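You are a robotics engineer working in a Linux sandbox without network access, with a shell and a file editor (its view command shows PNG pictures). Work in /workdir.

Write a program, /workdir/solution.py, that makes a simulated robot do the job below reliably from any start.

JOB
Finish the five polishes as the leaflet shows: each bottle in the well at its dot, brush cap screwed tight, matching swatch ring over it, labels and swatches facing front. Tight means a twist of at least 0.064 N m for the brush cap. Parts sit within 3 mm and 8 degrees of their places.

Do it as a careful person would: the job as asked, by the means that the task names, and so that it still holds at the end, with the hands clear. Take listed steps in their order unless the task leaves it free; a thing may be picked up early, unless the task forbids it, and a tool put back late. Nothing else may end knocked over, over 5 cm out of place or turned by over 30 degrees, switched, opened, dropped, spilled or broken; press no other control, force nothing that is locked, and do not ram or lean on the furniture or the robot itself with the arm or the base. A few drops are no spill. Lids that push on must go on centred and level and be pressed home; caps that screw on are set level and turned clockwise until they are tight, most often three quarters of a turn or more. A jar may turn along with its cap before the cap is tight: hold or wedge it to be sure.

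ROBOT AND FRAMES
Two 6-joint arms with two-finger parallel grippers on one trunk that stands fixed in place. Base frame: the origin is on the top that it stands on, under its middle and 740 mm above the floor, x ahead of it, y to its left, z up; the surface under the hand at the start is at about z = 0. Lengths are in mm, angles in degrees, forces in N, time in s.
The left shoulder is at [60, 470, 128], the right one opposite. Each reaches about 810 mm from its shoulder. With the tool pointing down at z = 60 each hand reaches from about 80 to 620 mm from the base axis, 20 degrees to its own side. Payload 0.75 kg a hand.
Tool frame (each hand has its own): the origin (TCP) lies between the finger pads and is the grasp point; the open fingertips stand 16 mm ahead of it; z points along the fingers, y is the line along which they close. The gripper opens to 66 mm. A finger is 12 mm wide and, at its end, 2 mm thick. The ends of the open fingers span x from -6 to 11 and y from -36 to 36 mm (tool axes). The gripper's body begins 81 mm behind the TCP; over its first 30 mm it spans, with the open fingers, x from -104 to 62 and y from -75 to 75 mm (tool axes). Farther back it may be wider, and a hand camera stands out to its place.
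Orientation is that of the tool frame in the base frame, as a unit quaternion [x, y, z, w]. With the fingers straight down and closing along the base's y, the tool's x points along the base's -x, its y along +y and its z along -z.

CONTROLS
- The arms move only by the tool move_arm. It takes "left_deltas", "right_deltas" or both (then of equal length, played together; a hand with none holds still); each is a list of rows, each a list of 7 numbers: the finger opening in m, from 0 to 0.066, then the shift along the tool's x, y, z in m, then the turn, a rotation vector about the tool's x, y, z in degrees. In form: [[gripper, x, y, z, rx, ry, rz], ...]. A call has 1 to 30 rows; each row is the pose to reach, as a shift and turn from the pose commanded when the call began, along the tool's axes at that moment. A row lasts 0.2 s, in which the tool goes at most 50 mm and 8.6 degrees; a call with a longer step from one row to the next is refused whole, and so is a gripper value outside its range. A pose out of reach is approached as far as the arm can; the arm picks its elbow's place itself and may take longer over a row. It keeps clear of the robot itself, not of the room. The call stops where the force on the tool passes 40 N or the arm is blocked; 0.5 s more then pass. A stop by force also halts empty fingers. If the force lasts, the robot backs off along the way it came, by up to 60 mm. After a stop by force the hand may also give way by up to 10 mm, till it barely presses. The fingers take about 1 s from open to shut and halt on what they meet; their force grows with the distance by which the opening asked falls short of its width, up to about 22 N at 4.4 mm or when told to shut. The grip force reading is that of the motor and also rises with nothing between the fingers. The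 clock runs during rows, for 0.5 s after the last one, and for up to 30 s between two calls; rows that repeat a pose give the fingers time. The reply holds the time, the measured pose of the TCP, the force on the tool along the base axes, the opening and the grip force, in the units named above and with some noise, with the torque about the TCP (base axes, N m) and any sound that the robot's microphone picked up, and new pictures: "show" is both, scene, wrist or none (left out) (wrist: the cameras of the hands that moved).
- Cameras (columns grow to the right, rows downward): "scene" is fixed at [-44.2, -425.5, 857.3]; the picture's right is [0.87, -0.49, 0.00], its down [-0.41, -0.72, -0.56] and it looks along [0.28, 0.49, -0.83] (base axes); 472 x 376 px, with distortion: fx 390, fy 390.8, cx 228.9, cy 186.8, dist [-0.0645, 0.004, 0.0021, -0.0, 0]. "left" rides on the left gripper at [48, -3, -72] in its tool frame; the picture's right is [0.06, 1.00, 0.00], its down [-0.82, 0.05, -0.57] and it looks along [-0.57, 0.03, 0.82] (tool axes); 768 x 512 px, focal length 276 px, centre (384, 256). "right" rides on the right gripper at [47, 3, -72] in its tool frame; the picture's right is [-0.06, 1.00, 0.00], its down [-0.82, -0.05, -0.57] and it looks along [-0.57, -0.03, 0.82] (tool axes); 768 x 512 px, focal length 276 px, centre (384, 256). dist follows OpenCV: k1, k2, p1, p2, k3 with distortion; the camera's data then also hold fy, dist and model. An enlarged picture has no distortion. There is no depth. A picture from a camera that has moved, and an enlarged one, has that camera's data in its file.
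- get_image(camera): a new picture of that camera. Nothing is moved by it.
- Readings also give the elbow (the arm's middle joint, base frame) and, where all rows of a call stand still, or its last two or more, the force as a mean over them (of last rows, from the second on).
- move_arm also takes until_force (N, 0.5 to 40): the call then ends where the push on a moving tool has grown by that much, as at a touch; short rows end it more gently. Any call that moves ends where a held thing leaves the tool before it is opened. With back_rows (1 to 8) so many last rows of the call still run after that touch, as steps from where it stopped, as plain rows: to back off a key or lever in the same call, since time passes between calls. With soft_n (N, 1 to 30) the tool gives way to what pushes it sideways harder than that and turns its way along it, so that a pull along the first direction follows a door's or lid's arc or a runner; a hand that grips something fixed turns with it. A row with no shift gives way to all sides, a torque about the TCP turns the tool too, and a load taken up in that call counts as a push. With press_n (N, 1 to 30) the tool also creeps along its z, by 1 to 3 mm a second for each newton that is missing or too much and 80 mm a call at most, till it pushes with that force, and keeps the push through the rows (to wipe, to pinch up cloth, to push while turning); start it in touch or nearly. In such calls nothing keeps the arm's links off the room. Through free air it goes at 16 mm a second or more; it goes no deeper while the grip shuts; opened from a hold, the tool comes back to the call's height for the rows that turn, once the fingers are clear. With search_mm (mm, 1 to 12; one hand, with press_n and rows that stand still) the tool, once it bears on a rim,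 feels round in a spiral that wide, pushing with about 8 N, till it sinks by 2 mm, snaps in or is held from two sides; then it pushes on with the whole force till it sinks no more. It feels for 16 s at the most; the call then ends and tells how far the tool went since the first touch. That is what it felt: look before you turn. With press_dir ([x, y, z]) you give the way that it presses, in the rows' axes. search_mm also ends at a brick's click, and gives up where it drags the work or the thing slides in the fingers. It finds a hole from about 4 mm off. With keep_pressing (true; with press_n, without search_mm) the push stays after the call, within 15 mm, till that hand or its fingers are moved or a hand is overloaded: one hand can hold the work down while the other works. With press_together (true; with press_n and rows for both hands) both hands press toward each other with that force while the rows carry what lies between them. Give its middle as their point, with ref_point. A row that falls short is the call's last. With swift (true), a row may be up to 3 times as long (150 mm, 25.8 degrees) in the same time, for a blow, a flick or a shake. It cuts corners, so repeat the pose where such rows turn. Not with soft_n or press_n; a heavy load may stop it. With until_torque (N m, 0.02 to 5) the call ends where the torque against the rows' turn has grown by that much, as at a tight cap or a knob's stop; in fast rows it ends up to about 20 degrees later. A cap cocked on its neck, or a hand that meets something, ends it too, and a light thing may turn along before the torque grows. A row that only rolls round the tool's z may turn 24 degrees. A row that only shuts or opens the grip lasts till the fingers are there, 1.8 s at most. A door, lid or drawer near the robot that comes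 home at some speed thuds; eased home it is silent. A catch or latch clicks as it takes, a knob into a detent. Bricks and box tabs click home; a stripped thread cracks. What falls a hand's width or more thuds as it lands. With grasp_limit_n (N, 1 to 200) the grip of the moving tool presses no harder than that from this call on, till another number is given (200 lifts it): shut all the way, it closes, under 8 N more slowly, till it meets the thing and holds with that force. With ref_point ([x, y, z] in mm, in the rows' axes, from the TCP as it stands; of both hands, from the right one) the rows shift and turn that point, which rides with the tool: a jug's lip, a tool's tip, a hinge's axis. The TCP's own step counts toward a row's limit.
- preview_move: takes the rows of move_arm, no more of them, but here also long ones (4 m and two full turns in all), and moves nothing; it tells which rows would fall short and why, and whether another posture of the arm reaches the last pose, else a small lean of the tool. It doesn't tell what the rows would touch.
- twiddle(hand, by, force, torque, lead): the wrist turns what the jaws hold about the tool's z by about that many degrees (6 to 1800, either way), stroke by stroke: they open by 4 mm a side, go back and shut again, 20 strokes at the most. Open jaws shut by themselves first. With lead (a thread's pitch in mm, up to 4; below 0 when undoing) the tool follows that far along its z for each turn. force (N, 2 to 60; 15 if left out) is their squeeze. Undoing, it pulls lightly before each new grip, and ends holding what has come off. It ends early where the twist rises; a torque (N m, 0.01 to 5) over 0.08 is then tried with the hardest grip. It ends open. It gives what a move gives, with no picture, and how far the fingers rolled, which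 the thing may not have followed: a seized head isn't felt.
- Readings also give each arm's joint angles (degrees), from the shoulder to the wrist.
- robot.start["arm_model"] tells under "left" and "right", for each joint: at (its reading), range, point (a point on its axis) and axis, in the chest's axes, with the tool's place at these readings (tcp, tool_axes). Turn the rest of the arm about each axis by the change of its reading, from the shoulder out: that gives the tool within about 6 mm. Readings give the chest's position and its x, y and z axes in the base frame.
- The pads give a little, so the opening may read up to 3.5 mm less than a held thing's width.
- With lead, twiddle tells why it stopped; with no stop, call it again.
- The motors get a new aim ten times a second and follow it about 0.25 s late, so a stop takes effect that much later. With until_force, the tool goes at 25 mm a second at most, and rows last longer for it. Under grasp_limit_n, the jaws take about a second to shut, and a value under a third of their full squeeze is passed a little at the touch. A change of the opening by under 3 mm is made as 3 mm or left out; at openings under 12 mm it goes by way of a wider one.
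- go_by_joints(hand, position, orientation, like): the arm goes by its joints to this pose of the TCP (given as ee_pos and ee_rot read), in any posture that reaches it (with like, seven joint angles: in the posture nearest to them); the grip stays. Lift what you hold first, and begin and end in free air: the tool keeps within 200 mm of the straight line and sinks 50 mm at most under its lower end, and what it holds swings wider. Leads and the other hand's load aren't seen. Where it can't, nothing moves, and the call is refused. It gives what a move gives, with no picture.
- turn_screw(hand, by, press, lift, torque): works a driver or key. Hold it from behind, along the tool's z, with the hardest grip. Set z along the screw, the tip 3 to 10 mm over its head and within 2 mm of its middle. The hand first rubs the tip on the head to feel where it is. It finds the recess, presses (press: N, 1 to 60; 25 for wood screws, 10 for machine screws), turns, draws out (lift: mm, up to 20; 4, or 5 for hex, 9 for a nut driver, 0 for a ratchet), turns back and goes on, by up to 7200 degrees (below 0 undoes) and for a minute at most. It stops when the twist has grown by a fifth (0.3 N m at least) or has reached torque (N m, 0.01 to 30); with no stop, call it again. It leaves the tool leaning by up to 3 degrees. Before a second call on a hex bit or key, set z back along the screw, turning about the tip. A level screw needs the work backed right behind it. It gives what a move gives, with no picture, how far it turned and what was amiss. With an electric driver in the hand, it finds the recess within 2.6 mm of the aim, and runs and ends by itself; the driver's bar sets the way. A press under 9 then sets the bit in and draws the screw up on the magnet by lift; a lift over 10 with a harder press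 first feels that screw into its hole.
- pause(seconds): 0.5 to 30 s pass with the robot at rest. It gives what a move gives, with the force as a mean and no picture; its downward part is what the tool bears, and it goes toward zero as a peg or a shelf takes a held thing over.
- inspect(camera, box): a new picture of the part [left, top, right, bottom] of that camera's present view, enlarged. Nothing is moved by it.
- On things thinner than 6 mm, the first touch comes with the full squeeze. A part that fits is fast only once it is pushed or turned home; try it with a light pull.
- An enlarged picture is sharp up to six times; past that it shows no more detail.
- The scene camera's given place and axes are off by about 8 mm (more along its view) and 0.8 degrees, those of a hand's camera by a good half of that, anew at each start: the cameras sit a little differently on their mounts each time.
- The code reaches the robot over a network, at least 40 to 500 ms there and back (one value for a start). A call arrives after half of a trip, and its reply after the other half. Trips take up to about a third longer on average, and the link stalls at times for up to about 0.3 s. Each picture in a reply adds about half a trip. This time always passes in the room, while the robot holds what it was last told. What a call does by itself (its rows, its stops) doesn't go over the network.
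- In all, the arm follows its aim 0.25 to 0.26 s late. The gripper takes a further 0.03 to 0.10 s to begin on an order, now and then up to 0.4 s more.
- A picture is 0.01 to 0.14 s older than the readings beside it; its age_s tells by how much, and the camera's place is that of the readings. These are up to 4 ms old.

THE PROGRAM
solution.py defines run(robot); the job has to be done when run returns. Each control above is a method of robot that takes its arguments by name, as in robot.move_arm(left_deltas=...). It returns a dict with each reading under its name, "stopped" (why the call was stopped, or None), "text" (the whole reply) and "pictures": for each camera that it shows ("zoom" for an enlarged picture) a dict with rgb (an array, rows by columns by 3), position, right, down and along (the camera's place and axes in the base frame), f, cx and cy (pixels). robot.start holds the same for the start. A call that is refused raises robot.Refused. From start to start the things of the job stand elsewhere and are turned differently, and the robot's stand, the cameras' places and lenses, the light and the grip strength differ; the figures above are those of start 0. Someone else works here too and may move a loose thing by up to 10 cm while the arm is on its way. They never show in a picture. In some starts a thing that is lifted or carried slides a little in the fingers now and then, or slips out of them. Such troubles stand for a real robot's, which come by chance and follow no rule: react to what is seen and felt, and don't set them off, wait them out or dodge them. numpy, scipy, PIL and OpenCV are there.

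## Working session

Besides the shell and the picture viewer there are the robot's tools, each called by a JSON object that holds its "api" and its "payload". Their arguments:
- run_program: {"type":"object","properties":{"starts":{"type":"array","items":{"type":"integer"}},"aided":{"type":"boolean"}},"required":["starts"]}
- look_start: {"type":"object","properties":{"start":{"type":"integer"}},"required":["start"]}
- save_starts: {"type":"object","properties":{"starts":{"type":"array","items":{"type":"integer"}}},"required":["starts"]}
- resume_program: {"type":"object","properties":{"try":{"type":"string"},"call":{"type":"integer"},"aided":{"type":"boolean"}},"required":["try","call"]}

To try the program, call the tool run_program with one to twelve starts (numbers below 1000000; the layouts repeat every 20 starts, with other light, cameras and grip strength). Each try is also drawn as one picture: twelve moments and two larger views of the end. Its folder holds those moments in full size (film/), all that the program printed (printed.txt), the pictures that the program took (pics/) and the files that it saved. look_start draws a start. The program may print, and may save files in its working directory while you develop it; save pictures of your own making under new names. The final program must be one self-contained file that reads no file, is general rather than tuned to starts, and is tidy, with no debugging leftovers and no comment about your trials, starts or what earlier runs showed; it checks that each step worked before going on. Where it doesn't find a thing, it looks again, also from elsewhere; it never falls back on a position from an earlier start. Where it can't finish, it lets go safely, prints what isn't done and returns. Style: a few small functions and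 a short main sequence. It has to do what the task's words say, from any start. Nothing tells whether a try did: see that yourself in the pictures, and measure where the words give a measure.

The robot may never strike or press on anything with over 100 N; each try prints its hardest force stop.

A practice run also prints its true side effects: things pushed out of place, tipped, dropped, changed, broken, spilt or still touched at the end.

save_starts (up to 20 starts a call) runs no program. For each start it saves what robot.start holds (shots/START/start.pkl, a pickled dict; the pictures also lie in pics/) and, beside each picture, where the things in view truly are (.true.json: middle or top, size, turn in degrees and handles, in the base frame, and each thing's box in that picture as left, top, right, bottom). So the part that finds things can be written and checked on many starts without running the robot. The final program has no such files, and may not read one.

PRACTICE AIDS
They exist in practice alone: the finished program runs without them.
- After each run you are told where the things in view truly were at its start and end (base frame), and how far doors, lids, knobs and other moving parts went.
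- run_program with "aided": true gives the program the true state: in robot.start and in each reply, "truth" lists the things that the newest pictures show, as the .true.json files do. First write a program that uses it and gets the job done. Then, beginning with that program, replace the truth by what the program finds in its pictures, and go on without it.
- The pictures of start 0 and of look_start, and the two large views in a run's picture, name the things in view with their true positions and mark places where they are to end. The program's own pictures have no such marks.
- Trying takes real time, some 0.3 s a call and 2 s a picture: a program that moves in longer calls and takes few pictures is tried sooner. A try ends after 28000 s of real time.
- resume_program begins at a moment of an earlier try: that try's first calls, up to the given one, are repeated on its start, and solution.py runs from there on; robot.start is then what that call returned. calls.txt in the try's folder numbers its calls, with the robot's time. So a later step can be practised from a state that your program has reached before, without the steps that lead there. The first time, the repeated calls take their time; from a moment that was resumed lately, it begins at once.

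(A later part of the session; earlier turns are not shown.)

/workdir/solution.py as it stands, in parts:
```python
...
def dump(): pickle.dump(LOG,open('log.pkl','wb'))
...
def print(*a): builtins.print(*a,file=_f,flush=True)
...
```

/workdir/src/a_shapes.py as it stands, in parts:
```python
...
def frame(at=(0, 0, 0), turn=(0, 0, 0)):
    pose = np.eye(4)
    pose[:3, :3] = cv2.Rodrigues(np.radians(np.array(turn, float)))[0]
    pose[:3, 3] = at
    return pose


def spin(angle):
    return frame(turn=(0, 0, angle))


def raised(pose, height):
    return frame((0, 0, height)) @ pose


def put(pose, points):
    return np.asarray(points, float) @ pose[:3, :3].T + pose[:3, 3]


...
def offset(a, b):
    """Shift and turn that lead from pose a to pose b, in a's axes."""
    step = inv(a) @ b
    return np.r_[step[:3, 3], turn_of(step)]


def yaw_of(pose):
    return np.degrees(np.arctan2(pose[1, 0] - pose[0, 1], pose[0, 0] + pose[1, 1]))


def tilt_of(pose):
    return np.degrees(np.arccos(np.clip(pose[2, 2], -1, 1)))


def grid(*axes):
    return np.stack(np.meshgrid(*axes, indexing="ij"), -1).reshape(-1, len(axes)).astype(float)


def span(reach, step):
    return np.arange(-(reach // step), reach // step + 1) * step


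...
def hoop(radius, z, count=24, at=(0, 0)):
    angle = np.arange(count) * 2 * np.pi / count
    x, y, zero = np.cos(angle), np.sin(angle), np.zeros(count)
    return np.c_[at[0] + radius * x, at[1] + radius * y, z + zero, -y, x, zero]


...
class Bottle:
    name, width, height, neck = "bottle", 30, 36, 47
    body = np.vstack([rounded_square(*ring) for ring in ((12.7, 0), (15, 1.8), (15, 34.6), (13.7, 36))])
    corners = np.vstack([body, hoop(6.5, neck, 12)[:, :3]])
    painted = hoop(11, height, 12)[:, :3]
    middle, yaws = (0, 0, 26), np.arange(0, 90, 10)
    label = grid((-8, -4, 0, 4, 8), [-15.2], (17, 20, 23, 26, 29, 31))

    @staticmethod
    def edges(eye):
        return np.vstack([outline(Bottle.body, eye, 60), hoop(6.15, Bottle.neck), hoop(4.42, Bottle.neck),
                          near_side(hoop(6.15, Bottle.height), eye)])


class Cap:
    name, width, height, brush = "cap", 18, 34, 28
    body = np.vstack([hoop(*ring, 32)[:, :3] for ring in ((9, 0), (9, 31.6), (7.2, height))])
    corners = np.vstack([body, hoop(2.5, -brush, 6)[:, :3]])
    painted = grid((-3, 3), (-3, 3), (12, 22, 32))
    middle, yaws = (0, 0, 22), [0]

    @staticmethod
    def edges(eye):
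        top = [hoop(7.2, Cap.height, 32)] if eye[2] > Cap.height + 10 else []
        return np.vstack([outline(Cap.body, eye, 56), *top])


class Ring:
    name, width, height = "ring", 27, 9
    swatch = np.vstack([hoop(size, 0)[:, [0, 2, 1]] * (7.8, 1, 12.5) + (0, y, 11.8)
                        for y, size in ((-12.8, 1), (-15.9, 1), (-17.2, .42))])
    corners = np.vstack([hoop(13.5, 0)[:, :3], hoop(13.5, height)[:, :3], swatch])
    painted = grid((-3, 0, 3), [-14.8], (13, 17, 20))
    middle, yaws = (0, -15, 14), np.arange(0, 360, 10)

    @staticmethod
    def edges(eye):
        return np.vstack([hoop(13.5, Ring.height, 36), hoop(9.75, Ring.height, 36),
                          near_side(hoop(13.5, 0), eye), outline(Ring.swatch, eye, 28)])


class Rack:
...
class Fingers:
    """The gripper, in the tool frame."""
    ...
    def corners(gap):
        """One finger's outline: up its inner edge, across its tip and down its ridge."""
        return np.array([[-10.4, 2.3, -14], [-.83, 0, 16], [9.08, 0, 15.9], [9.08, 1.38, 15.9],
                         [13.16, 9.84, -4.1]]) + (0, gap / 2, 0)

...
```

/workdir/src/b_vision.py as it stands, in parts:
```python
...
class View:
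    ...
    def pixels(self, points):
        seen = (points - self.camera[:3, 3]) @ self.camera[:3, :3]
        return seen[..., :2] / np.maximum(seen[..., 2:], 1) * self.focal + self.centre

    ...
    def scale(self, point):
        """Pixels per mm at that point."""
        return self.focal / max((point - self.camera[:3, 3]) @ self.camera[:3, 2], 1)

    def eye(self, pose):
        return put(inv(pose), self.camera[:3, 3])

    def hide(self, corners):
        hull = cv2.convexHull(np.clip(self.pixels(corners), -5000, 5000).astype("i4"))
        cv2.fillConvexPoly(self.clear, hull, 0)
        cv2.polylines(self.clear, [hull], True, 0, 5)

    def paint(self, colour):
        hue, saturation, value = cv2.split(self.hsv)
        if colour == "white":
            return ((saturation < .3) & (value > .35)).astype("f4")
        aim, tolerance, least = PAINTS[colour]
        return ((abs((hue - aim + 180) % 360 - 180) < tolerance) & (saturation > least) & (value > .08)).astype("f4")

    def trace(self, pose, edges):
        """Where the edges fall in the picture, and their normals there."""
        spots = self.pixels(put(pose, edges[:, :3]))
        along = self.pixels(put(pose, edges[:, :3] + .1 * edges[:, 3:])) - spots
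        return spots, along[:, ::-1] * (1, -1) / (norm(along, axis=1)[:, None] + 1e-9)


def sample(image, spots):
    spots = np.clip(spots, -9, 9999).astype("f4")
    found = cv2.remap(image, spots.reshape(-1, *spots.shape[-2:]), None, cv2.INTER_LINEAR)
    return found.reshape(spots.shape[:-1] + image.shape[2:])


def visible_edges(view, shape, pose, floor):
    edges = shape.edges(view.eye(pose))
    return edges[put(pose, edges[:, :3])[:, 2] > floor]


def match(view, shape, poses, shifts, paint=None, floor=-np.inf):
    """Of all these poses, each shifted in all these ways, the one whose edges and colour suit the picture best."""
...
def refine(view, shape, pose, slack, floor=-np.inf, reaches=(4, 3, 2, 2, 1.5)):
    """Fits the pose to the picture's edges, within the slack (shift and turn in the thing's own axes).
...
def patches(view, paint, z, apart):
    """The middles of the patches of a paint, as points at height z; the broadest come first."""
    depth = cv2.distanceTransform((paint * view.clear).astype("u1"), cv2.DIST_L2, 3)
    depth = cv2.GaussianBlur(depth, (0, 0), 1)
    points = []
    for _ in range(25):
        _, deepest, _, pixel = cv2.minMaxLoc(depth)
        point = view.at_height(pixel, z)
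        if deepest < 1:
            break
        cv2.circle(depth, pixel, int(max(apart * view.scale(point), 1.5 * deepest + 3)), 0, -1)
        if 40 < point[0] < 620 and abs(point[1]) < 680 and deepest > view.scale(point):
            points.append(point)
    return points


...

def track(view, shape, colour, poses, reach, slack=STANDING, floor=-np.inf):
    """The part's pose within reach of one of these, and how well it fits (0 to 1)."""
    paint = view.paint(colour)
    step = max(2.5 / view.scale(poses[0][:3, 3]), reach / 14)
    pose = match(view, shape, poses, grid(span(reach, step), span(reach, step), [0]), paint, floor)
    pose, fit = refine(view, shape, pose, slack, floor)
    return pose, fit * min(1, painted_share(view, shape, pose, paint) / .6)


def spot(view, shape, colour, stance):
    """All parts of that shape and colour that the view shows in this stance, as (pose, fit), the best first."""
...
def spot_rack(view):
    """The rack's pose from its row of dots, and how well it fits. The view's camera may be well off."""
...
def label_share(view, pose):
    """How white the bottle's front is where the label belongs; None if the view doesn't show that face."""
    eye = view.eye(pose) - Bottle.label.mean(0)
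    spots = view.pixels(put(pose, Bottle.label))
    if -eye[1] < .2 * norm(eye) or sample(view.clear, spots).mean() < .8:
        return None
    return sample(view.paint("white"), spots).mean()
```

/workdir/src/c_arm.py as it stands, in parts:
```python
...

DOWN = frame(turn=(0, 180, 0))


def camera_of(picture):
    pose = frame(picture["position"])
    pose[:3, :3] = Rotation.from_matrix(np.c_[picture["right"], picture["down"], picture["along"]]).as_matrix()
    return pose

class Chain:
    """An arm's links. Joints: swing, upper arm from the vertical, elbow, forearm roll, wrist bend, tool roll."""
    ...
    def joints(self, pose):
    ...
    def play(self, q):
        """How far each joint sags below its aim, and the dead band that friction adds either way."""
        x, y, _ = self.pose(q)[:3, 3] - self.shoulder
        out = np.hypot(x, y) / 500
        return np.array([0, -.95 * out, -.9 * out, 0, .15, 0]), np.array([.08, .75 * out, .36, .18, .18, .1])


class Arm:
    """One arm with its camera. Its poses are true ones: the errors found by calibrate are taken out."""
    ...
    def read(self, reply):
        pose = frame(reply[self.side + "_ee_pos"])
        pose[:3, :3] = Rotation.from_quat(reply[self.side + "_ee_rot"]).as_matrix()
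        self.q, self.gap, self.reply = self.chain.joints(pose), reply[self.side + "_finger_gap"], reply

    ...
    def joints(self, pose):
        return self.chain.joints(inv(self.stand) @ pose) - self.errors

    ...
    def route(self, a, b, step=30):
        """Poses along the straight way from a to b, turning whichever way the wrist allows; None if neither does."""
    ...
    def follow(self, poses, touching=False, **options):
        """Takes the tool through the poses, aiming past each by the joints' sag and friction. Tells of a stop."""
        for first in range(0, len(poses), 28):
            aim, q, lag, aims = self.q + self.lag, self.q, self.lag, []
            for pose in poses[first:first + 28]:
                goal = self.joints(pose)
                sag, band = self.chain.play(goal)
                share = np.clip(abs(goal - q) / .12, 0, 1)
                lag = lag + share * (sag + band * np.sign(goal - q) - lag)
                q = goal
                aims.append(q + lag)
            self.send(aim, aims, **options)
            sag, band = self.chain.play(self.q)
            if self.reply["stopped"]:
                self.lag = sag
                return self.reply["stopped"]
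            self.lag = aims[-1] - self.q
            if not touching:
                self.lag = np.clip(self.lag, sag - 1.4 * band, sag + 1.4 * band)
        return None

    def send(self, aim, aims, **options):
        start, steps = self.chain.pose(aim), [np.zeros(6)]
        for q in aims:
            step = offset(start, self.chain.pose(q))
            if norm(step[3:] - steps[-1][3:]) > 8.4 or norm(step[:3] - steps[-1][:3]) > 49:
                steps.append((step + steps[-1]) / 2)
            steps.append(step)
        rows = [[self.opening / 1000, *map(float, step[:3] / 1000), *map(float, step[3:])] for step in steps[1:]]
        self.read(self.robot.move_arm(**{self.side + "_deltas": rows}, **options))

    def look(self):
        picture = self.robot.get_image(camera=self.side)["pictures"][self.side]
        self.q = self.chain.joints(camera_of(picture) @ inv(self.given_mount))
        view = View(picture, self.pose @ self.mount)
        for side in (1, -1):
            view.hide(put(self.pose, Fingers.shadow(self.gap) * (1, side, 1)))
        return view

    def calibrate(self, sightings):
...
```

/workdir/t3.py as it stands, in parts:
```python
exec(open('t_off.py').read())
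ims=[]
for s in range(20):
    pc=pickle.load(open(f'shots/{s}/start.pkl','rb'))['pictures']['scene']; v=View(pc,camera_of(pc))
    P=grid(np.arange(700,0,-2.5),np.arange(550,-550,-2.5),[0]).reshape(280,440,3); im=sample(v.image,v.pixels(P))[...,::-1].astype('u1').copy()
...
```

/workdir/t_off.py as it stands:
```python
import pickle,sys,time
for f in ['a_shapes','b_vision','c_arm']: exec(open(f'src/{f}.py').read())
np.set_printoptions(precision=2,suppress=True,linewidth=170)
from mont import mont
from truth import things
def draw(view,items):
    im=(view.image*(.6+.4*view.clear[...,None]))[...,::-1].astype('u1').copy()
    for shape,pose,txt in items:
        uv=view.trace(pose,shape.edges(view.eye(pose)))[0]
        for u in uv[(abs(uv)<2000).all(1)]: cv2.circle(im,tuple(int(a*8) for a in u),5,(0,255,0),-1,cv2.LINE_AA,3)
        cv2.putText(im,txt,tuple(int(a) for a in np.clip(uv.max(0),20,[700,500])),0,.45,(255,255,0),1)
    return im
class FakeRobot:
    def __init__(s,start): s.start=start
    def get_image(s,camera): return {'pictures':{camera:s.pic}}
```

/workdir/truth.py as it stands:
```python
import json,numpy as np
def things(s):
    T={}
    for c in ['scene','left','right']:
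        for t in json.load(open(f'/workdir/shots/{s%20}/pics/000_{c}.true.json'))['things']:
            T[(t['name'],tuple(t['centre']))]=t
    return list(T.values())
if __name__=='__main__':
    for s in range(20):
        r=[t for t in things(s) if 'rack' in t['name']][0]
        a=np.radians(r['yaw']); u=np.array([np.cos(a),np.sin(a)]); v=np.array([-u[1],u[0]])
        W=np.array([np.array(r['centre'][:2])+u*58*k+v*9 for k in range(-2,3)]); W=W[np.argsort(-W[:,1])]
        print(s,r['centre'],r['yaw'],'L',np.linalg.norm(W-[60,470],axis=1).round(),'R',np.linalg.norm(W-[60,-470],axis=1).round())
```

View /workdir/view/a.png

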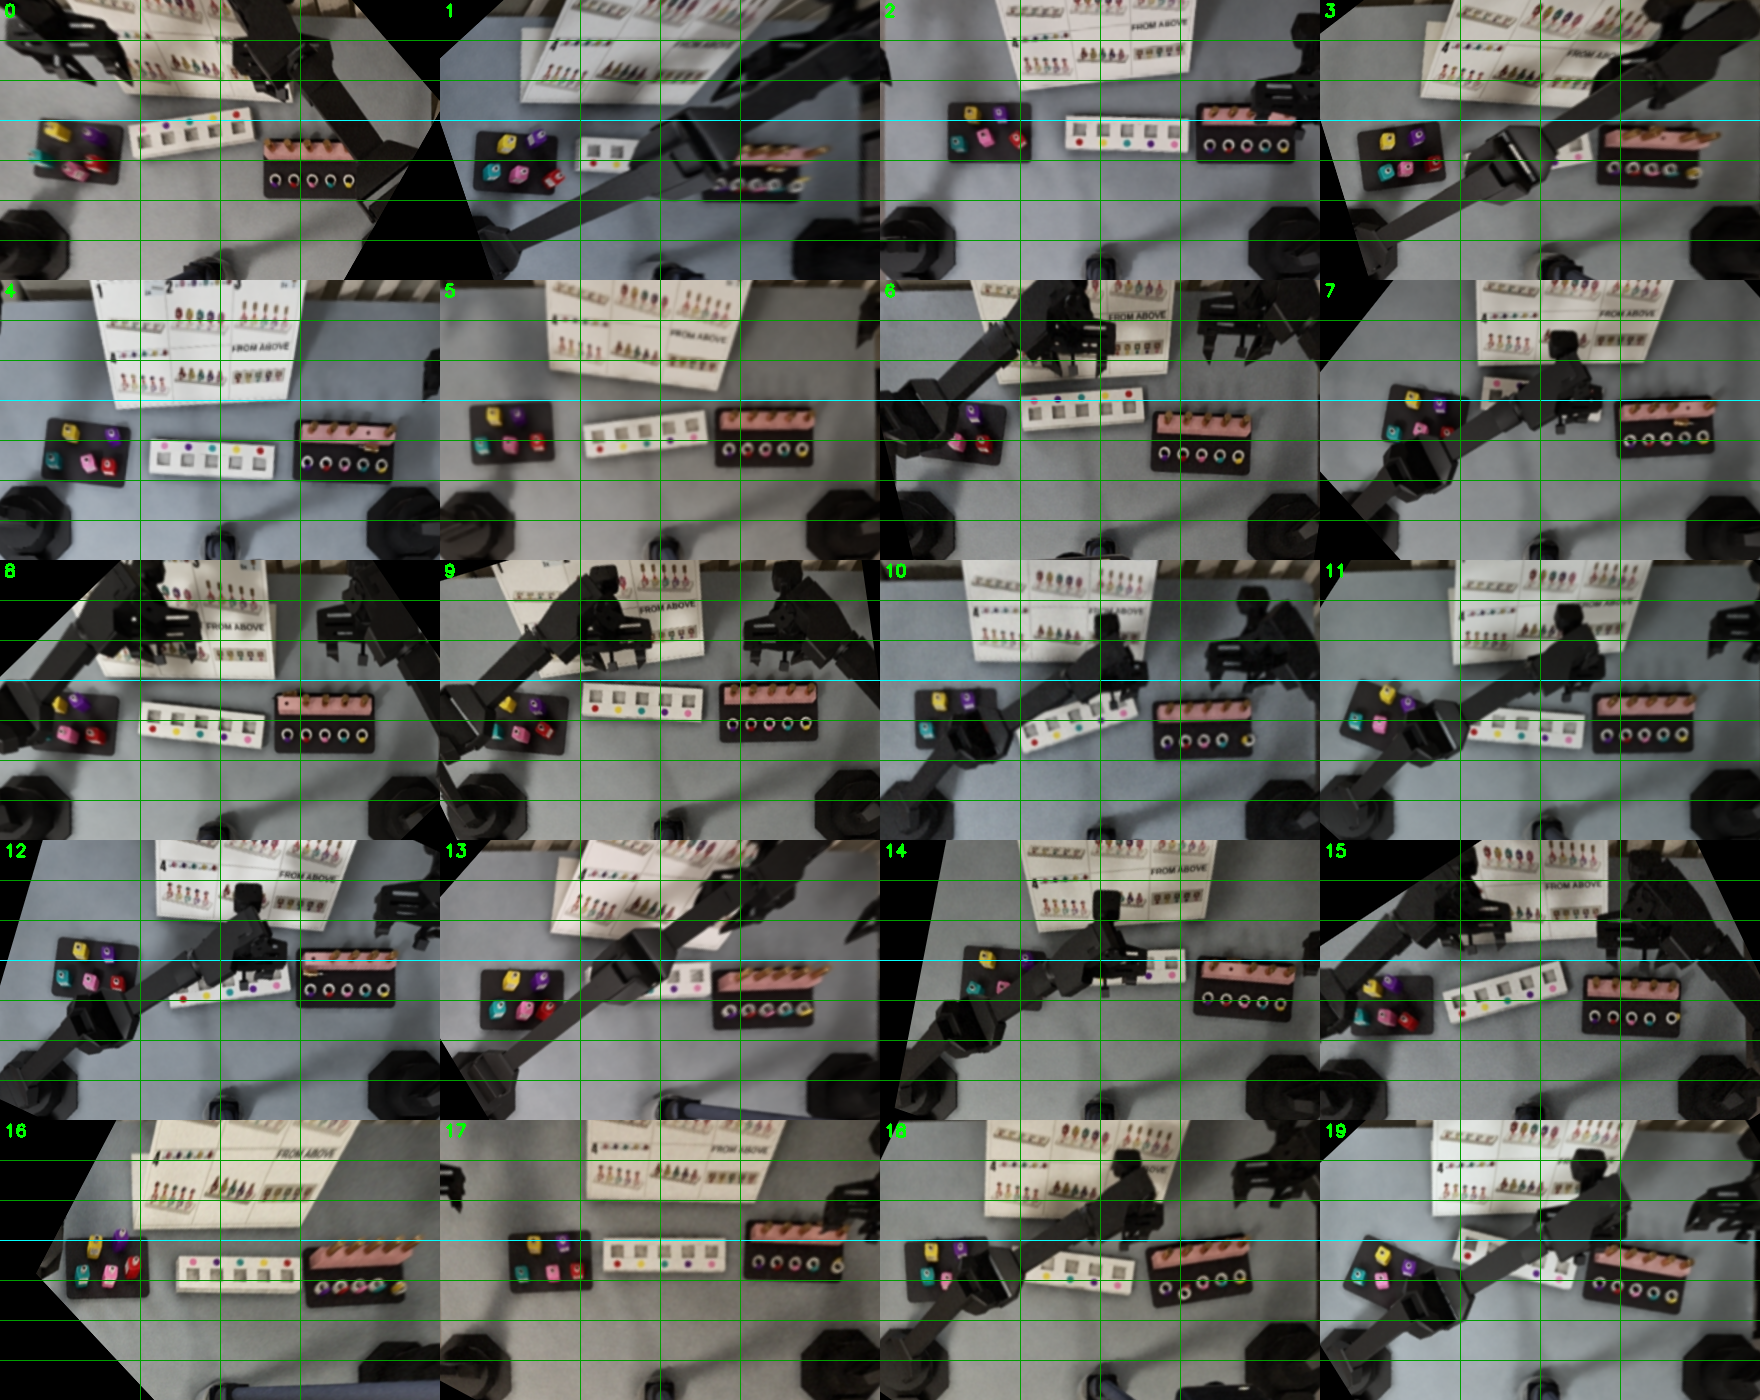

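```bash
cd /workdir; python3 - <<'EOF'
s=open('src/a_shapes.py').read()
s=s.replace('''    label = grid((-8''','''    pad, tips, turns, leans = (3, 0, 6), 18, np.arange(0, 360, 90), (0, 10, 20)
    label = grid((-8''')
s=s.replace('''    middle, yaws = (0, 0, 22), [0]
''','''    middle, yaws = (0, 0, 22), [0]
    pad, tips, turns, leans = (3, 0, 6), 9, np.arange(0, 360, 15), (15, 25, 35, 45, 55)
''')
s=s.replace('''    middle, yaws = (0, -15, 14), np.arange(0, 360, 10)
''','''    middle, yaws = (0, -15, 14), np.arange(0, 360, 10)
    pad, tips, turns, leans = (4, 0, 12), 1.5, (75, 90, 105, 255, 270, 285), (0, 10, 20)
''')
s=s.replace('''    @staticmethod
    def shadow(gap):''','''    @staticmethod
    def bulk(gap):
        """Points on the outside of the fingers, the body and the cameras."""
        back = np.array([0, 6, 13, 20, 30, 45, 60])
        fingers = [np.c_[-.8 - .32 * back + x * (9.9 + .52 * back), side * (gap / 2 + y * (1.4 + .42 * back)), 16 - back]
                   for x in (0, .5, 1) for y in (0, 1) for side in (1, -1)]
        return np.vstack(fingers + [grid((40, 62), (-10, 10), (-62, -85)), grid((-28, 28), span(75, 25), (-81, -111)),
                                    grid((-60, -85, -110), span(32, 32), (-109, -153)), hoop(40, -190, 8)[:, :3]])

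    @staticmethod
    def shadow(gap):''')
open('src/a_shapes.py','w').write(s)

s=open('src/b_vision.py').read()
s=s.replace('''    pose, fit = refine(view, shape, pose, slack, floor)
    return''','''    pose, fit = refine(view, shape, pose, slack, floor)
    if shape is Ring:
        pose, fit = refine(view, shape, face_swatch(view, pose, paint), (*slack[:5], 1.5), floor, (2, 1.5))
    DBG.fit(view, shape, pose, fit, floor)  #DBG
    return''')
s=s.replace('''def track(''','''def face_swatch(view, pose, paint):
    """The ring's pose turned so that its swatch covers most of the paint."""
    def covered(angle):
        hull = cv2.convexHull(view.pixels(put(pose @ spin(angle), Ring.swatch)).astype("f4"))[:, 0]
        inside = hull.mean(0) + np.array([.5, .7, .85])[:, None, None] * (hull - hull.mean(0))
        return ((sample(paint, inside) - .4) * sample(view.clear, inside)).mean()

    angles = span(40, 2)
    scores = np.array([covered(angle) for angle in angles])
    return pose @ spin(angles[scores >= scores.max() - .03].mean())


def track(''')
s=s.replace('''        if 40 < point[0] < 620 and abs(point[1]) < 680 and deepest > view.scale(point):''','''        if deepest > view.scale(point) and norm((point - view.camera[:3, 3])[:2]) < 1.6 * (view.camera[2, 3] - z):''')
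open('src/b_vision.py','w').write(s)

s=open('src/c_arm.py').read()
s=s.replace('''    def look(self):''','''    def within_reach(self, pose):
        """The pose, its tool leaning toward the shoulder by as much as the arm needs to get there."""
        x, y, _ = pose[:3, 3] - self.chain.shoulder
        for lean in range(60):
            leaning = frame(pose[:3, 3], lean * np.array([y, -x, 0]) / np.hypot(x, y)) @ frame(-pose[:3, 3]) @ pose
            if self.joints(leaning)[2] >= Chain.low[2]:
                return leaning
        return pose

    def aloft(self, pose, load=None):
        """The pose raised till hand and load pass over everything on the table."""
        points = np.vstack([Fingers.bulk(self.opening)] + ([] if load is None else [load]))
        return raised(pose, max(0, TRAVEL_HEIGHT - put(pose, points)[:, 2].min()))

    def upright(self, pose):
        """The pose over the same spot with the tool pointing down and its roll at the middle of its range."""
        x, y, _ = pose[:3, 3] - self.chain.shoulder
        return self.within_reach(self.aloft(frame(pose[:3, 3], (0, 0, np.degrees(np.arctan2(y, x)))) @ DOWN, self.load))

    def travel(self, goal):
        """Up, across and down to the goal."""
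        start, end = (self.within_reach(self.aloft(pose, self.load)) for pose in (self.pose, goal))
        for via in ([], [self.upright(start)], [self.upright(end)], [self.upright(start), self.upright(end)]):
            stops = [self.pose, start, *via, end, goal]
            legs = [self.route(a, b) for a, b in zip(stops, stops[1:]) if abs(offset(a, b)).max() > .01]
            if None not in legs:
                return self.follow(sum(legs, []))
        raise Stuck(f"the {self.side} arm finds no way to {goal[:3, 3].round()}")

    def shift(self, goal, step=30, **options):
        """Straight to the goal."""
        return self.follow(self.route(self.pose, goal, step) or [], **options)

    def settle(self, goal, within, point=(0, 0, 0)):
        """Moves till that point of the tool is this close to its place, sideways. Tells whether it got there."""
        for attempt in range(7):
            miss = put(goal, point) - put(self.pose, point)
            if norm(miss[:2]) < within and abs(miss[2]) < 2.5 * within and norm(offset(goal, self.pose)[3:]) < 1:
                break
            self.shift(goal, 10)
        DBG.note('settle', attempt, miss, offset(goal, self.pose)[3:])  #DBG
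        return attempt < 6

    def grip(self, opening):
        self.opening = opening
        row = [opening / 1000, 0, 0, 0, 0, 0, 0]
        self.read(self.robot.move_arm(**{self.side + "_deltas": [row] * 2}))

    def look(self):''')
s=s.replace('''DOWN = frame(turn=(0, 180, 0))
''','''DOWN = frame(turn=(0, 180, 0))
TRAVEL_HEIGHT = 88


class Stuck(Exception):
    """A step that can't be done."""
''')
s=s.replace('''        self.read(self.robot.move_arm(**{self.side + "_deltas": rows}, **options))
''','''        for first in range(0, len(rows), 30):
            self.read(self.robot.move_arm(**{self.side + "_deltas": rows}, **options))
''') if 0 else s
s=s.replace("range(0, len(poses), 28)","range(0, len(poses), 26)").replace("first + 28","first + 26")
s=s.replace('''            self.send(aim, aims, **options)
''','''            before = self.q  #DBG
            self.send(aim, aims, **options)
            DBG.move(self, before, aim, aims, q, touching)  #DBG
''')
s=s.replace('''            view.hide(put(self.pose, Fingers.shadow(self.gap) * (1, side, 1)))
''','''            view.hide(put(self.pose, Fingers.shadow(self.gap) * (1, side, 1)))
        DBG.view(self, view)  #DBG
''')
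open('src/c_arm.py','w').write(s)
EOF
cat > src/d_bench.py <<'EOF'


# ---------------------------------------------------------------- the bench and what stands on it

BOARD, HOLDER = 6, 38
SURE = .6


class Part:
    def __init__(self, shape, colour):
        self.shape, self.colour, self.pose = shape, colour, None
        self.placed = self.front_known = False

    def __str__(self):
        return f"{self.colour} {self.shape.name}"


def box(pose, corners):
    low, high = np.min(corners, axis=0), np.max(corners, axis=0)
    return inv(pose @ frame((low + high) / 2)), (high - low) / 2


def grasp(shape, turn, lean, pad=None):
    """The tool's pose in the frame of the part that it holds. It leans toward the side of its camera."""
    tool = spin(turn) @ DOWN @ frame(turn=(0, -lean, 0)) @ frame(np.negative(pad or shape.pad))
    return raised(tool, shape.tips - put(tool, Fingers.corners(0)[1:3])[:, 2].min())


class Bench:
    def __init__(self, robot):
        self.robot, self.rack = robot, None
        self.left, self.right = self.arms = Arm(robot, "left"), Arm(robot, "right")
        self.bottles = [Part(Bottle, colour) for colour in Rack.colours]
        self.rings = [Part(Ring, colour) for colour in Rack.colours]
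        self.caps = [Part(Cap, "gold") for _ in Rack.colours]
        self.parts = self.bottles + self.caps + self.rings
        self.holder = None

    def obstacles(self, apart_from=None):
        """Boxes round the camera pole, the arms' stands, the leaflet behind the rack and everything seen."""
        boxes = [box(np.eye(4), [(-45, -45, 0), (45, 45, 900)])]
        boxes += [box(frame(arm.chain.shoulder), [(-60, -60, -130), (60, 60, 60)]) for arm in self.arms]
        if self.rack is not None:
            foot = max(385, put(self.rack, Rack.wells)[:, 0].max() + 70)
            boxes += [box(frame((foot, self.rack[1, 3], 0), (0, 20, 0)), [(0, -260, 0), (150, 260, 285)]),
                      box(self.rack, [Rack.half * (-1, -1, 0), Rack.half])]
        return boxes + [box(part.pose, part.shape.corners) for part in self.parts
                        if part.pose is not None and part is not apart_from]

    def strain(self, arm, tool, opening, boxes, load=None):
        """What speaks against the hand's going there: tight joints and little room. Infinite if it can't."""
        leeway = min(arm.leeway(tool), arm.leeway(arm.aloft(tool, load)))
        if leeway < 0:
            return np.inf
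        points = put(tool, Fingers.bulk(opening))
        room = min((abs(put(into, points)) - half).max(1).min() for into, half in boxes)
        return np.inf if room < -2 else max(0, 14 - leeway) + 3 * max(0, 7 - room)

    def plan(self, part, goal):
        """The easiest way to take the part to the goal in one grasp, as (strain, arm, grasp, goal); or None."""
        shape, boxes, ways = part.shape, self.obstacles(part), []
        for arm, lean in [(arm, lean) for arm in self.arms for lean in shape.leans]:
            holds = {turn: grasp(shape, turn, lean) for turn in shape.turns}
            picks = {turn: self.strain(arm, part.pose @ hold, shape.width + 12, boxes, put(inv(hold), shape.corners))
                     for turn, hold in holds.items()}
            ends = {turn: self.strain(arm, goal @ hold, shape.width + 8, boxes, put(inv(hold), shape.corners))
                    for turn, hold in holds.items()}
            ways += [(picks[a] + ends[b] + .4 * lean + abs(yaw_of(goal @ spin(b - a) @ inv(part.pose))) / 60,
                      arm, holds[a], goal @ spin(b - a))
                     for a in holds for b in holds if (a == b or shape is Cap) and picks[a] + ends[b] < np.inf]
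        for way in sorted(ways, key=lambda way: way[0])[:60]:
            _, arm, hold, end = way
            load = put(inv(hold), shape.corners)
            if arm.route(arm.aloft(part.pose @ hold, load), arm.aloft(end @ hold, load)):
                return way
        return None

    def park(self, arm):
        rest = frame((250, 400 * arm.sign, 210)) @ DOWN
        if norm((arm.pose - rest)[:3, 3]) > 30:
            arm.travel(rest)

    def take_turn(self, arm):
        """Gets the other arm out of this one's way."""
        other = self.right if arm is self.left else self.left
        if other.pose[1, 3] * other.sign < 290:
            self.park(other)

    def look_at(self, arm, point, height, yaws=(0, 45, -45, 90, -90), lean=0):
        """A view of the point from above, with the first of these yaws that the hand has room for; or None."""
        arm.opening = Fingers.open
        boxes = self.obstacles()
        for yaw in yaws:
            tool = frame(point, (0, 0, yaw)) @ DOWN @ frame(turn=(0, -lean, 0)) @ frame((0, 0, -height))
            tool = arm.within_reach(tool)
            if self.strain(arm, tool, Fingers.open, boxes) < 20:
                self.take_turn(arm)
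                arm.travel(tool)
                return arm.look()
        return None

    def find_rack(self, arm):
        """Searches the middle of the table. Gives (joints, view, rack's pose)."""
        for y, x in grid((60, 150, 0), (280, 350, 210)):
            view = self.look_at(arm, (x, y * arm.sign, 0), 260)
            rack, fit = spot_rack(view) if view else (None, 0)
            if fit > SURE:
                return arm.q, view, rack
        raise Stuck("the rack is nowhere to be seen")

    def calibrate(self, arm):
        """Looks at the rack from several sides, which tells where hand and camera truly are."""
        sightings = [self.find_rack(arm)]
        rack = sightings[0][2] if self.rack is None else self.rack
        near_end = min(put(rack, [(-45, 0, 0), (45, 0, 0)]), key=lambda point: -point[1] * arm.sign) * (1, 1, 0)
        for height, yaw, lean in ((150, 0, 0), (125, -55, 0), (140, 50, 0), (130, 0, 20), (180, -25, 10), (180, 25, 0)):
            view = self.look_at(arm, near_end + (12, 0, 0), height, [yaw * arm.sign], lean)
            if view:
                pose, fit = spot_rack(view)
                DBG.note('rack', fit)  #DBG
                sightings.append((arm.q, view, pose if fit > .75 else None))
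            if sum(pose is not None for _, _, pose in sightings) == 5:
                break
        rack = arm.calibrate(sightings)
        if self.rack is None:
            self.rack = rack
        arm.stand = self.rack @ inv(rack) @ arm.stand
        DBG.note('calibrated', arm.side, arm.errors, (arm.mount - arm.given_mount)[:3, 3], offset(np.eye(4), arm.stand), rack[:2, 3], yaw_of(rack))  #DBG

    def note_parts(self, view, parts):
        """Enters those of the parts that the view shows standing."""
        for part in [part for part in parts if part.shape is not Cap and part.pose is None]:
            for pose, fit in spot(view, part.shape, part.colour, frame((0, 0, BOARD)))[:1]:
                if fit > SURE:
                    part.pose = pose
        missing = [part for part in parts if part.shape is Cap and part.pose is None]
        for pose, fit in spot(view, Cap, "gold", frame((0, 0, HOLDER))) if missing else []:
            others = [norm((part.pose - pose)[:2, 3]) for part in self.parts if part.pose is not None]
            if missing and fit > SURE and min(others, default=99) > 15:
                missing.pop(0).pose = pose
        for part in parts:
            if part.shape is Bottle and part.pose is not None and not part.front_known:
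                self.note_label(view, part)

    def note_label(self, view, bottle):
        pose, fit = track(view, Bottle, bottle.colour, [bottle.pose], 4)
        for turn in (0, 90, 180, 270) if fit > SURE else ():
            if (label_share(view, pose @ spin(turn)) or 0) > .55:
                bottle.pose, bottle.front_known = pose @ spin(turn), True

    def survey(self, arm, parts):
        """Looks over the arm's side of the table till all these parts are found."""
        for y, x in grid((300, 200, 400), (240, 320, 400))[:6]:
            if all(part.pose is not None for part in parts):
                break
            view = self.look_at(arm, (x, y * arm.sign, 0), 210)
            if view:
                self.note_parts(view, parts)
        DBG.parts(parts)  #DBG

    def read_label(self, arm, bottle):
        """Looks at the bottle's faces in turn till one shows the label."""
        for turn in (0, 90, 180, 270):
            if bottle.front_known:
                return
            yaw = yaw_of(bottle.pose) + turn
            point = put(frame(bottle.pose[:3, 3], (0, 0, yaw)), (-25, 0, 0))
            view = self.look_at(arm, point, 115, (yaw, yaw + 30, yaw - 30))
            if view:
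                self.note_parts(view, self.bottles)
EOF
cat > src/e_job.py <<'EOF'


# ---------------------------------------------------------------- handling

def in_hand(arm, view, part, hold):
    """Where the part sits in the fingers, as the tool's pose in its frame; None if it isn't there."""
    clear, view.clear = view.clear, np.ones_like(view.clear)
    expected = arm.pose @ inv(hold)
    pad = arm.pose @ frame(part.shape.pad)
    poses = [pad @ frame(turn=(0, pitch, 0)) @ inv(pad) @ expected for pitch in span(12, 3)]
    shifts = grid(span(6, 1), [0], span(8, 1)) @ pad[:3, :3].T
    pose = match(view, part.shape, poses, shifts, view.paint(part.colour))
    pose, fit = refine(view, part.shape, pose, (1, 1, 1, 2, 2, 2))
    view.clear = clear
    view.hide(put(pose, part.shape.corners))
    DBG.fit(view, part.shape, pose, fit, -99)  #DBG
    DBG.note('in hand', part, fit, offset(expected, pose))  #DBG
    return inv(pose) @ arm.pose


def pick(bench, arm, part, hold):
    shape = part.shape
    bench.take_turn(arm)
    arm.opening = Fingers.open
    arm.travel(raised(part.pose @ hold, 42))
    view = arm.look()
    pose, fit = track(view, shape, part.colour, [part.pose @ spin(a) for a in ((0,) if shape is Cap else (0, -6, 6))], 8)
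    DBG.note('pick', part, fit, offset(part.pose, pose))  #DBG
    if fit < SURE:
        part.pose = None
        return False
    part.pose = pose
    arm.opening = shape.width + 14
    arm.shift(raised(pose @ hold, 12), 10)
    arm.settle(raised(pose @ hold, 12), 1.5)
    arm.shift(pose @ hold, 4)
    arm.settle(pose @ hold, .8)
    arm.grip(0)
    DBG.note('gap', arm.gap, offset(pose @ hold, arm.pose))  #DBG
    if abs(arm.gap - shape.width + 1.3) > 2.5:
        arm.grip(shape.width + 14)
        return False
    arm.load = put(inv(hold), shape.corners)
    arm.shift(raised(arm.pose, 35), 6)
    return True


def lower(arm, tool, entry, point):
    arm.settle(raised(tool, entry + 3), .6, point)
    arm.shift(raised(tool, -2), 3, touching=True)
    for attempt in range(3):
        miss = put(arm.pose, point) - put(tool, point)
        DBG.note('lowered', miss, offset(tool, arm.pose)[3:], arm.reply[arm.side + '_force'])  #DBG
        if miss[2] < 1.5:
            break
        DBG.snap(arm)  #DBG
        return miss[2]
    return miss[2]


def release(arm, part):
    arm.grip(part.shape.width + 10)
    arm.load = None
    arm.shift(arm.within_reach(raised(arm.pose, 42)), 8)


def place(bench, arm, part, hold, goal, entry, sight=None):
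    tool = raised(goal @ hold, entry + 12)
    if part.shape is not Bottle and sight:
        back = tool[:3, 0] * (1, 1, 0)
        tool = frame(-back / norm(back) * 20 * max(0, 1 - tilt_of(tool @ DOWN) / 35)) @ tool
    arm.travel(arm.within_reach(tool))
    view = arm.look()
    hold = in_hand(arm, view, part, hold)
    if sight:
        seen = sight(view)
        goal = seen @ spin(yaw_of(inv(seen) @ goal)) if part.shape is Cap else seen
    left = lower(arm, goal @ hold, entry, put(inv(hold), (0, 0, 0)))
    part.pose = arm.pose @ inv(hold)
    release(arm, part)
    arm.grip(Fingers.open)
    view = arm.look()
    pose, fit = track(view, part.shape, part.colour, [part.pose], 5, (3, 3, 3, 3, 3, 3), 21 if sight else -9)
    DBG.note('placed', part, fit, offset(goal, pose))  #DBG
    part.pose = pose


def relay_spot(bench, part):
    x = np.clip(bench.rack[0, 3] - 100, 130, 200)
    return frame((x, 0, 0), (0, 0, -90))


def bring(bench, part, goal, entry, sight):
    for attempt in range(4):
        if part.pose is None:
            return
        way, direct = bench.plan(part, goal), True
        if way is None:
            way, direct = bench.plan(part, relay_spot(bench, part)), False
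        cost, arm, hold, end = way
        DBG.note('PLAN', part, direct, cost, arm.side, 'lean', tilt_of(hold @ DOWN), arm.joints(part.pose @ hold), arm.joints(end @ hold))  #DBG
        if not pick(bench, arm, part, hold):
            continue
        place(bench, arm, part, hold, end, entry if direct else 0, sight if direct else None)
        if direct:
            part.placed = True
            return


def see_rack(bench, view):
    pose = match(view, Rack, [bench.rack @ spin(a) for a in (0, -1, 1)], grid(span(4, 1), span(4, 1), [0]))
    pose, fit = refine(view, Rack, pose, (3, 3, 2, .5, .5, 2))
    DBG.fit(view, Rack, pose, fit, -9)  #DBG
    DBG.note('rack', fit, offset(bench.rack, pose))  #DBG
    return pose


def see_bottle(view, bottle):
    pose, fit = track(view, Bottle, bottle.colour, [bottle.pose], 5, floor=21)
    DBG.note('bottle', fit, offset(bottle.pose, pose))  #DBG
    return pose


def see_cap(view, cap, bottle):
    pose, fit = track(view, Cap, "gold", [cap.pose], 5)
    DBG.note('cap', fit, offset(cap.pose, pose))  #DBG
    return pose


def screw(bench, cap, bottle):
    arm = min(bench.arms, key=lambda arm: norm(arm.chain.shoulder - bottle.pose[:3, 3]))
    bench.take_turn(arm)
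    axis = frame(cap.pose[:3, 3], (0, 0, yaw_of(bottle.pose)))
    boxes = bench.obstacles(cap)
    holds = [grasp(Cap, turn, 0, (0, 0, 6)) for turn in Cap.turns]
    hold = min(holds, key=lambda hold: abs(arm.joints(axis @ hold)[5]) + abs(yaw_of(axis @ hold @ DOWN)))
    arm.opening = Fingers.open
    arm.travel(arm.within_reach(raised(axis @ hold, 40)))
    view = arm.look()
    pose = see_cap(view, cap, bottle)
    base = see_bottle(view, bottle)
    DBG.note('cap on bottle', offset(base, pose))  #DBG
    axis = frame(put(pose, (0, 0, 20)) - (0, 0, 20), (0, 0, yaw_of(bottle.pose)))
    arm.opening = 30
    arm.shift(arm.within_reach(axis @ hold), 6)
    arm.settle(arm.within_reach(axis @ hold), .7)
    for _ in range(2):
        arm.read(bench.robot.twiddle(hand=arm.side, by=720, force=15, torque=.1, lead=3))
        DBG.note('twiddle', arm.reply['stopped'], arm.reply['text'][:300], offset(axis @ hold, arm.pose), arm.gap)  #DBG
    arm.lag = arm.chain.play(arm.q)[0]
    arm.grip(40)
    arm.shift(arm.within_reach(raised(arm.pose, 40)), 8)
    arm.grip(66)
    view = arm.look()
    cap.pose = see_cap(view, cap, bottle)
    DBG.note('cap on bottle', offset(see_bottle(view, bottle), cap.pose))  #DBG


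def run(robot):
    bench = Bench(robot)
    DBG.bench = bench  #DBG
    for arm in (bench.right, bench.left):
        bench.calibrate(arm)
    bench.survey(bench.left, bench.bottles)
    order = sorted(range(5), key=lambda i: put(bench.rack, Rack.wells[i])[1])
    for i in order:
        bottle = bench.bottles[i]
        bench.read_label(bench.left, bottle)
        bring(bench, bottle, bench.rack @ frame(Rack.wells[i]), 13, lambda view: see_rack(bench, view) @ frame(Rack.wells[i]))
    bench.survey(bench.right, bench.caps + bench.rings)
    for i in order[::-1][::2]:
        bottle = bench.bottles[i]
        loose = [cap for cap in bench.caps if cap.pose is not None and not cap.placed]
        cap = max(loose, key=lambda cap: cap.pose[1, 3])
        seat = frame((0, 0, 39))
        bring(bench, cap, bottle.pose @ seat, 36, lambda view: see_bottle(view, bottle) @ seat)
        screw(bench, cap, bottle)
        bring(bench, bench.rings[i], frame(bottle.pose[:3, 3] + (0, 0, 36), (0, 0, yaw_of(bench.rack))), 36,
              lambda view: frame(np.r_[put(see_cap(view, cap, bottle), (0, 0, 34))[:2], 44], (0, 0, yaw_of(bench.rack))))
    for arm in bench.arms:
        bench.park(arm)
EOF
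cat > src/z_dbg.py <<'EOF'


import pickle, time, traceback
np.set_printoptions(precision=2, suppress=True, linewidth=200)
class DBG:
    f = open('log.txt', 'w'); views = []; moves = []; last = None; im = None; bench = None; t = 0; calls = 0
    def note(*a):
        print('%4.0f c%d v%d' % (DBG.t, DBG.calls, len(DBG.views) - 1), *[('%.2f' % x if isinstance(x, (float, np.floating)) else x) for x in a], file=DBG.f, flush=True)
    def parts(ps):
        for p in ps: DBG.note(' ', p, None if p.pose is None else (p.pose[:3, 3].round(), round(yaw_of(p.pose)), round(tilt_of(p.pose)), p.front_known))
    def move(arm, before, aim, aims, q, touching):
        DBG.t = arm.reply['t']
        DBG.moves.append(dict(side=arm.side, before=before, aim=aim, aims=np.array(aims), goal=q, q=arm.q, touching=touching, t=DBG.t, stopped=arm.reply['stopped'], load=arm.load is not None, F=arm.reply[arm.side + '_force']))
        if arm.reply['stopped']: DBG.note('STOPPED', arm.side, arm.reply['stopped'])
    def flush():
        if DBG.last is not None: cv2.imwrite('v%03d.jpg' % (len(DBG.views) - 1), DBG.im, [cv2.IMWRITE_JPEG_QUALITY, 88])
    def view(arm, view):
        DBG.flush(); DBG.last = view; DBG.im = view.rgb[..., ::-1].copy()
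        DBG.views.append(dict(side=arm.side, camera=view.camera, tool=arm.pose, gap=arm.gap, call=DBG.calls, q=arm.q))
    def snap(arm): arm.look()
    def fit(view, shape, pose, fit, floor):
        if view is not DBG.last or fit < .4: return
        uv = view.trace(pose, visible_edges(view, shape, pose, floor))[0]
        for u in uv[(abs(uv) < 2000).all(1)]: cv2.circle(DBG.im, tuple(int(a * 8) for a in u), 4, (0, 255, 0) if fit > .6 else (255, 128, 0), -1, cv2.LINE_AA, 3)
class Counted:
    def __init__(s, r): s.r = r; s.start = r.start; s.Refused = r.Refused
    def __getattr__(s, n):
        def call(**k):
            out = getattr(s.r, n)(**k); DBG.calls += 1; DBG.t = out.get('t', DBG.t); return out
        return call
_run = run
def run(robot):
    try: _run(Counted(robot))
    except Exception: DBG.note(traceback.format_exc()); print(traceback.format_exc()[-600:])
    DBG.flush(); DBG.note('END'); pickle.dump(dict(views=DBG.views, moves=DBG.moves), open('log.pkl', 'wb'))
EOF
cat > build.sh <<'EOF'
#!/bin/bash
cd /workdir
if [ "$1" = final ]; then cat src/[a-e]_*.py | grep -v '#DBG' > solution.py; else cat src/[a-e]_*.py src/z_dbg.py > solution.py; fi
python3 -m py_compile solution.py
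EOF
chmod +x build.sh; ./build.sh; cat >> t_off.py <<'EOF'
class _D:
    def __getattr__(s,n): return lambda *a,**k:None
DBG=_D()
exec(open('src/d_bench.py').read())
EOF
cat > t4.py <<'EOF'
exec(open('t_off.py').read()); exec(open('src/e_job.py').read())
for s in range(0,20):
    st=pickle.load(open(f'shots/{s}/start.pkl','rb')); b=Bench(FakeRobot(st)); T=things(s); t0=time.time()
    P=lambda t,z: frame((*t['centre'][:2],z),(0,0,t['yaw']))
    b.rack=P([t for t in T if 'rack' in t['name']][0],0)
    for p,t in zip(b.bottles,[t for t in T if 'bottle' in t['name']]): p.pose=P(t,6)
    for p,t in zip(b.rings,[t for t in T if 'ring' in t['name']]): p.pose=P(t,6)@frame((0,2,0))
    for p,t in zip(b.caps,[t for t in T if 'cap' in t['name'] and t['tilt']<9]): p.pose=P(t,38)
    order=sorted(range(5),key=lambda i:put(b.rack,Rack.wells[i])[1]); out=[]
    def go(p,goal):
        if p.pose is None: out.append('-'); return
        w=b.plan(p,goal); tag=''
        if w is None:
            w=b.plan(p,relay_spot(b,p))
            if w: tag='%s%.0f>'%(w[1].side[0],w[0]); p.pose=w[3]; w=b.plan(p,goal)
        out.append(tag+('FAIL' if w is None else '%s%.0f/%.0f'%(w[1].side[0],tilt_of(w[2]@DOWN),w[0]))); p.pose=goal
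    for i in order: go(b.bottles[i],b.rack@frame(Rack.wells[i]))
    out.append('|')
    for c,i in zip(b.caps,order[::-1]): go(c,b.rack@frame(Rack.wells[i]+(0,0,39)))
    out.append('|')
    for i in order: go(b.rings[i],b.rack@frame(Rack.wells[i]+(0,0,36)))
    print(s,' '.join(out),'%.0fs'%(time.time()-t0))
EOF
python3 t4.py
```

```text
0 l20/17 l0/12 l0/9 l0/9 l0/6 | l35/32 r35/33 r15/26 r15/24 r15/24 | r0/28 r0/28 r20/36 r11>l0/16 r0>l0/16 6s
1 l20/15 l0/6 l0/7 l0/6 l0/6 | l45/36 r25/28 r15/24 r15/24 - | r0/16 r0/25 r20/33 r11>l0/14 r0>l0/14 4s
2 l0>r0/6 l0>r0/6 l20/15 l0/9 l0/6 | r15/24 r15/24 r15/24 r15/24 - | r0/25 r0/25 r0/25 r0/25 r20/26 4s
3 l20/14 l0/6 l0/6 l0/6 l0/8 | r35/33 r25/28 r15/24 r15/24 - | r0/15 r0/25 r10/29 r20/45 r0>l0/14 4s
4 l10/14 l0/9 l0/9 l0/9 l0/7 | r25/28 r15/24 r15/24 r15/24 - | r0/28 r0/28 r0/28 r10/35 r0>l0/16 4s
5 l20/17 l0/6 l0/6 l0/6 l0/6 | r35/33 r25/28 r15/24 r15/24 r15/24 | r0/25 r0/25 r0/29 r20/47 r0>l0/14 5s
6 l20/20 l10/13 l0/9 l0/9 - | l45/18 r35/33 r15/24 r15/24 r15/24 | r0/28 r0/28 r20/36 r11>l0/16 r0>l0/3 6s
7 l2>r0/9 l20/22 l10/13 l0/9 l0/9 | r45/37 r25/28 r15/24 r15/24 - | r0/27 r0/30 r10/39 r11>l0/16 r0>l0/16 5s
8 - l0/8 l0/6 l0/6 l0/6 | r35/33 r25/28 r15/24 r15/24 - | r0/12 r0/25 r0/25 r11>l0/14 r0>l0/14 3s
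9 l20/14 l0/9 l0/7 l0/6 l0/6 | l45/36 r35/33 r25/28 r15/24 r15/24 | r0/25 r0/25 r20/44 r11>l0/14 r0>l0/14 5s
10 l20/14 l0/6 l0/6 l0/7 l0/6 | l45/36 r25/28 r15/24 r15/24 r15/24 | r0/15 r0/25 r20/33 r11>l0/14 r0>l0/14 6s
11 l20/15 l0/9 l0/6 l0/8 l0/6 | r35/34 r25/28 r15/24 r15/24 r15/24 | r0/25 r0/25 r0/28 r11>l0/14 r0>l0/14 6s
12 l0>r0/6 l20/15 l0/7 l0/6 l0/6 | r25/28 r15/24 r15/24 r15/24 - | r0/25 r0/25 r0/25 r10/30 r0>l0/14 5s
13 l20/14 l10/10 l0/7 l0/6 l0/6 | l45/36 r25/28 r15/24 r15/24 r15/24 | r0/25 r0/25 r20/33 r11>l0/14 r0>l0/14 5s
14 l1>r0/6 l0>r0/6 l20/17 l10/13 l0/6 | r25/28 r15/24 r15/24 r15/24 - | r0/25 r0/25 r0/25 r10/29 r20/31 4s
15 l2>r0/6 l0/6 l0/8 l0/6 l0/6 | l45/36 r35/33 r15/24 r15/24 r15/24 | r0/15 r0/25 r20/33 r11>l0/14 r0>l0/14 6s
16 l0>r0/9 l0>r0/9 l20/16 l0/9 l20/16 | r15/24 r15/24 r15/24 r15/24 r15/24 | r0/28 r0/28 r0/28 r0/16 r20/23 6s
17 l0>r0/6 l20/23 l10/10 l0/8 l0/6 | r25/30 r15/24 r15/24 r15/24 - | r0/16 r0/25 r0/25 r20/33 r0>l0/14 5s
18 l10/11 l0/6 l0/6 l0/6 l0/8 | l35/36 r25/31 r15/24 r15/24 r15/24 | r0/27 r0/24 r20/38 r15>l0/14 r0>l0/14 6s
19 l10/13 l0/6 l0/6 l0/7 l0/6 | l45/36 r35/33 r15/27 r15/24 r15/24 | r0/23 r0/26 r20/48 r12>l0/14 r0>l0/14 5s
```

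```bash
cd /workdir; python3 - <<'EOF'
s=open('src/a_shapes.py').read()
s=s.replace('''    corners = np.vstack([body, hoop(6.5, neck, 12)[:, :3]])
''','''    solids = body, hoop(6.5, (neck, height) * 6, 12)[:, :3]
    corners = np.vstack(solids)
''')
s=s.replace('''    corners = np.vstack([body, hoop(2.5, -brush, 6)[:, :3]])
''','''    solids = body, hoop(2.5, (-brush, 0) * 4, 8)[:, :3]
    corners = np.vstack(solids)
''')
s=s.replace('''    corners = np.vstack([hoop(13.5, 0)[:, :3], hoop(13.5, height)[:, :3], swatch])
''','''    solids = np.vstack([hoop(13.5, 0), hoop(13.5, height)])[:, :3], swatch
    corners = np.vstack(solids)
''')
s=s.replace("z + zero, -y","np.add(z, zero), -y")
open('src/a_shapes.py','w').write(s)
s=open('src/d_bench.py').read()
s=s.replace('''[box(part.pose, part.shape.corners) for part in self.parts
                        if part.pose is not None and part is not apart_from]''','''[box(part.pose, solid) for part in self.parts if part.pose is not None and part is not apart_from
                        for solid in part.shape.solids]''')
open('src/d_bench.py','w').write(s)
EOF
./build.sh
```

```text
(no output)
```

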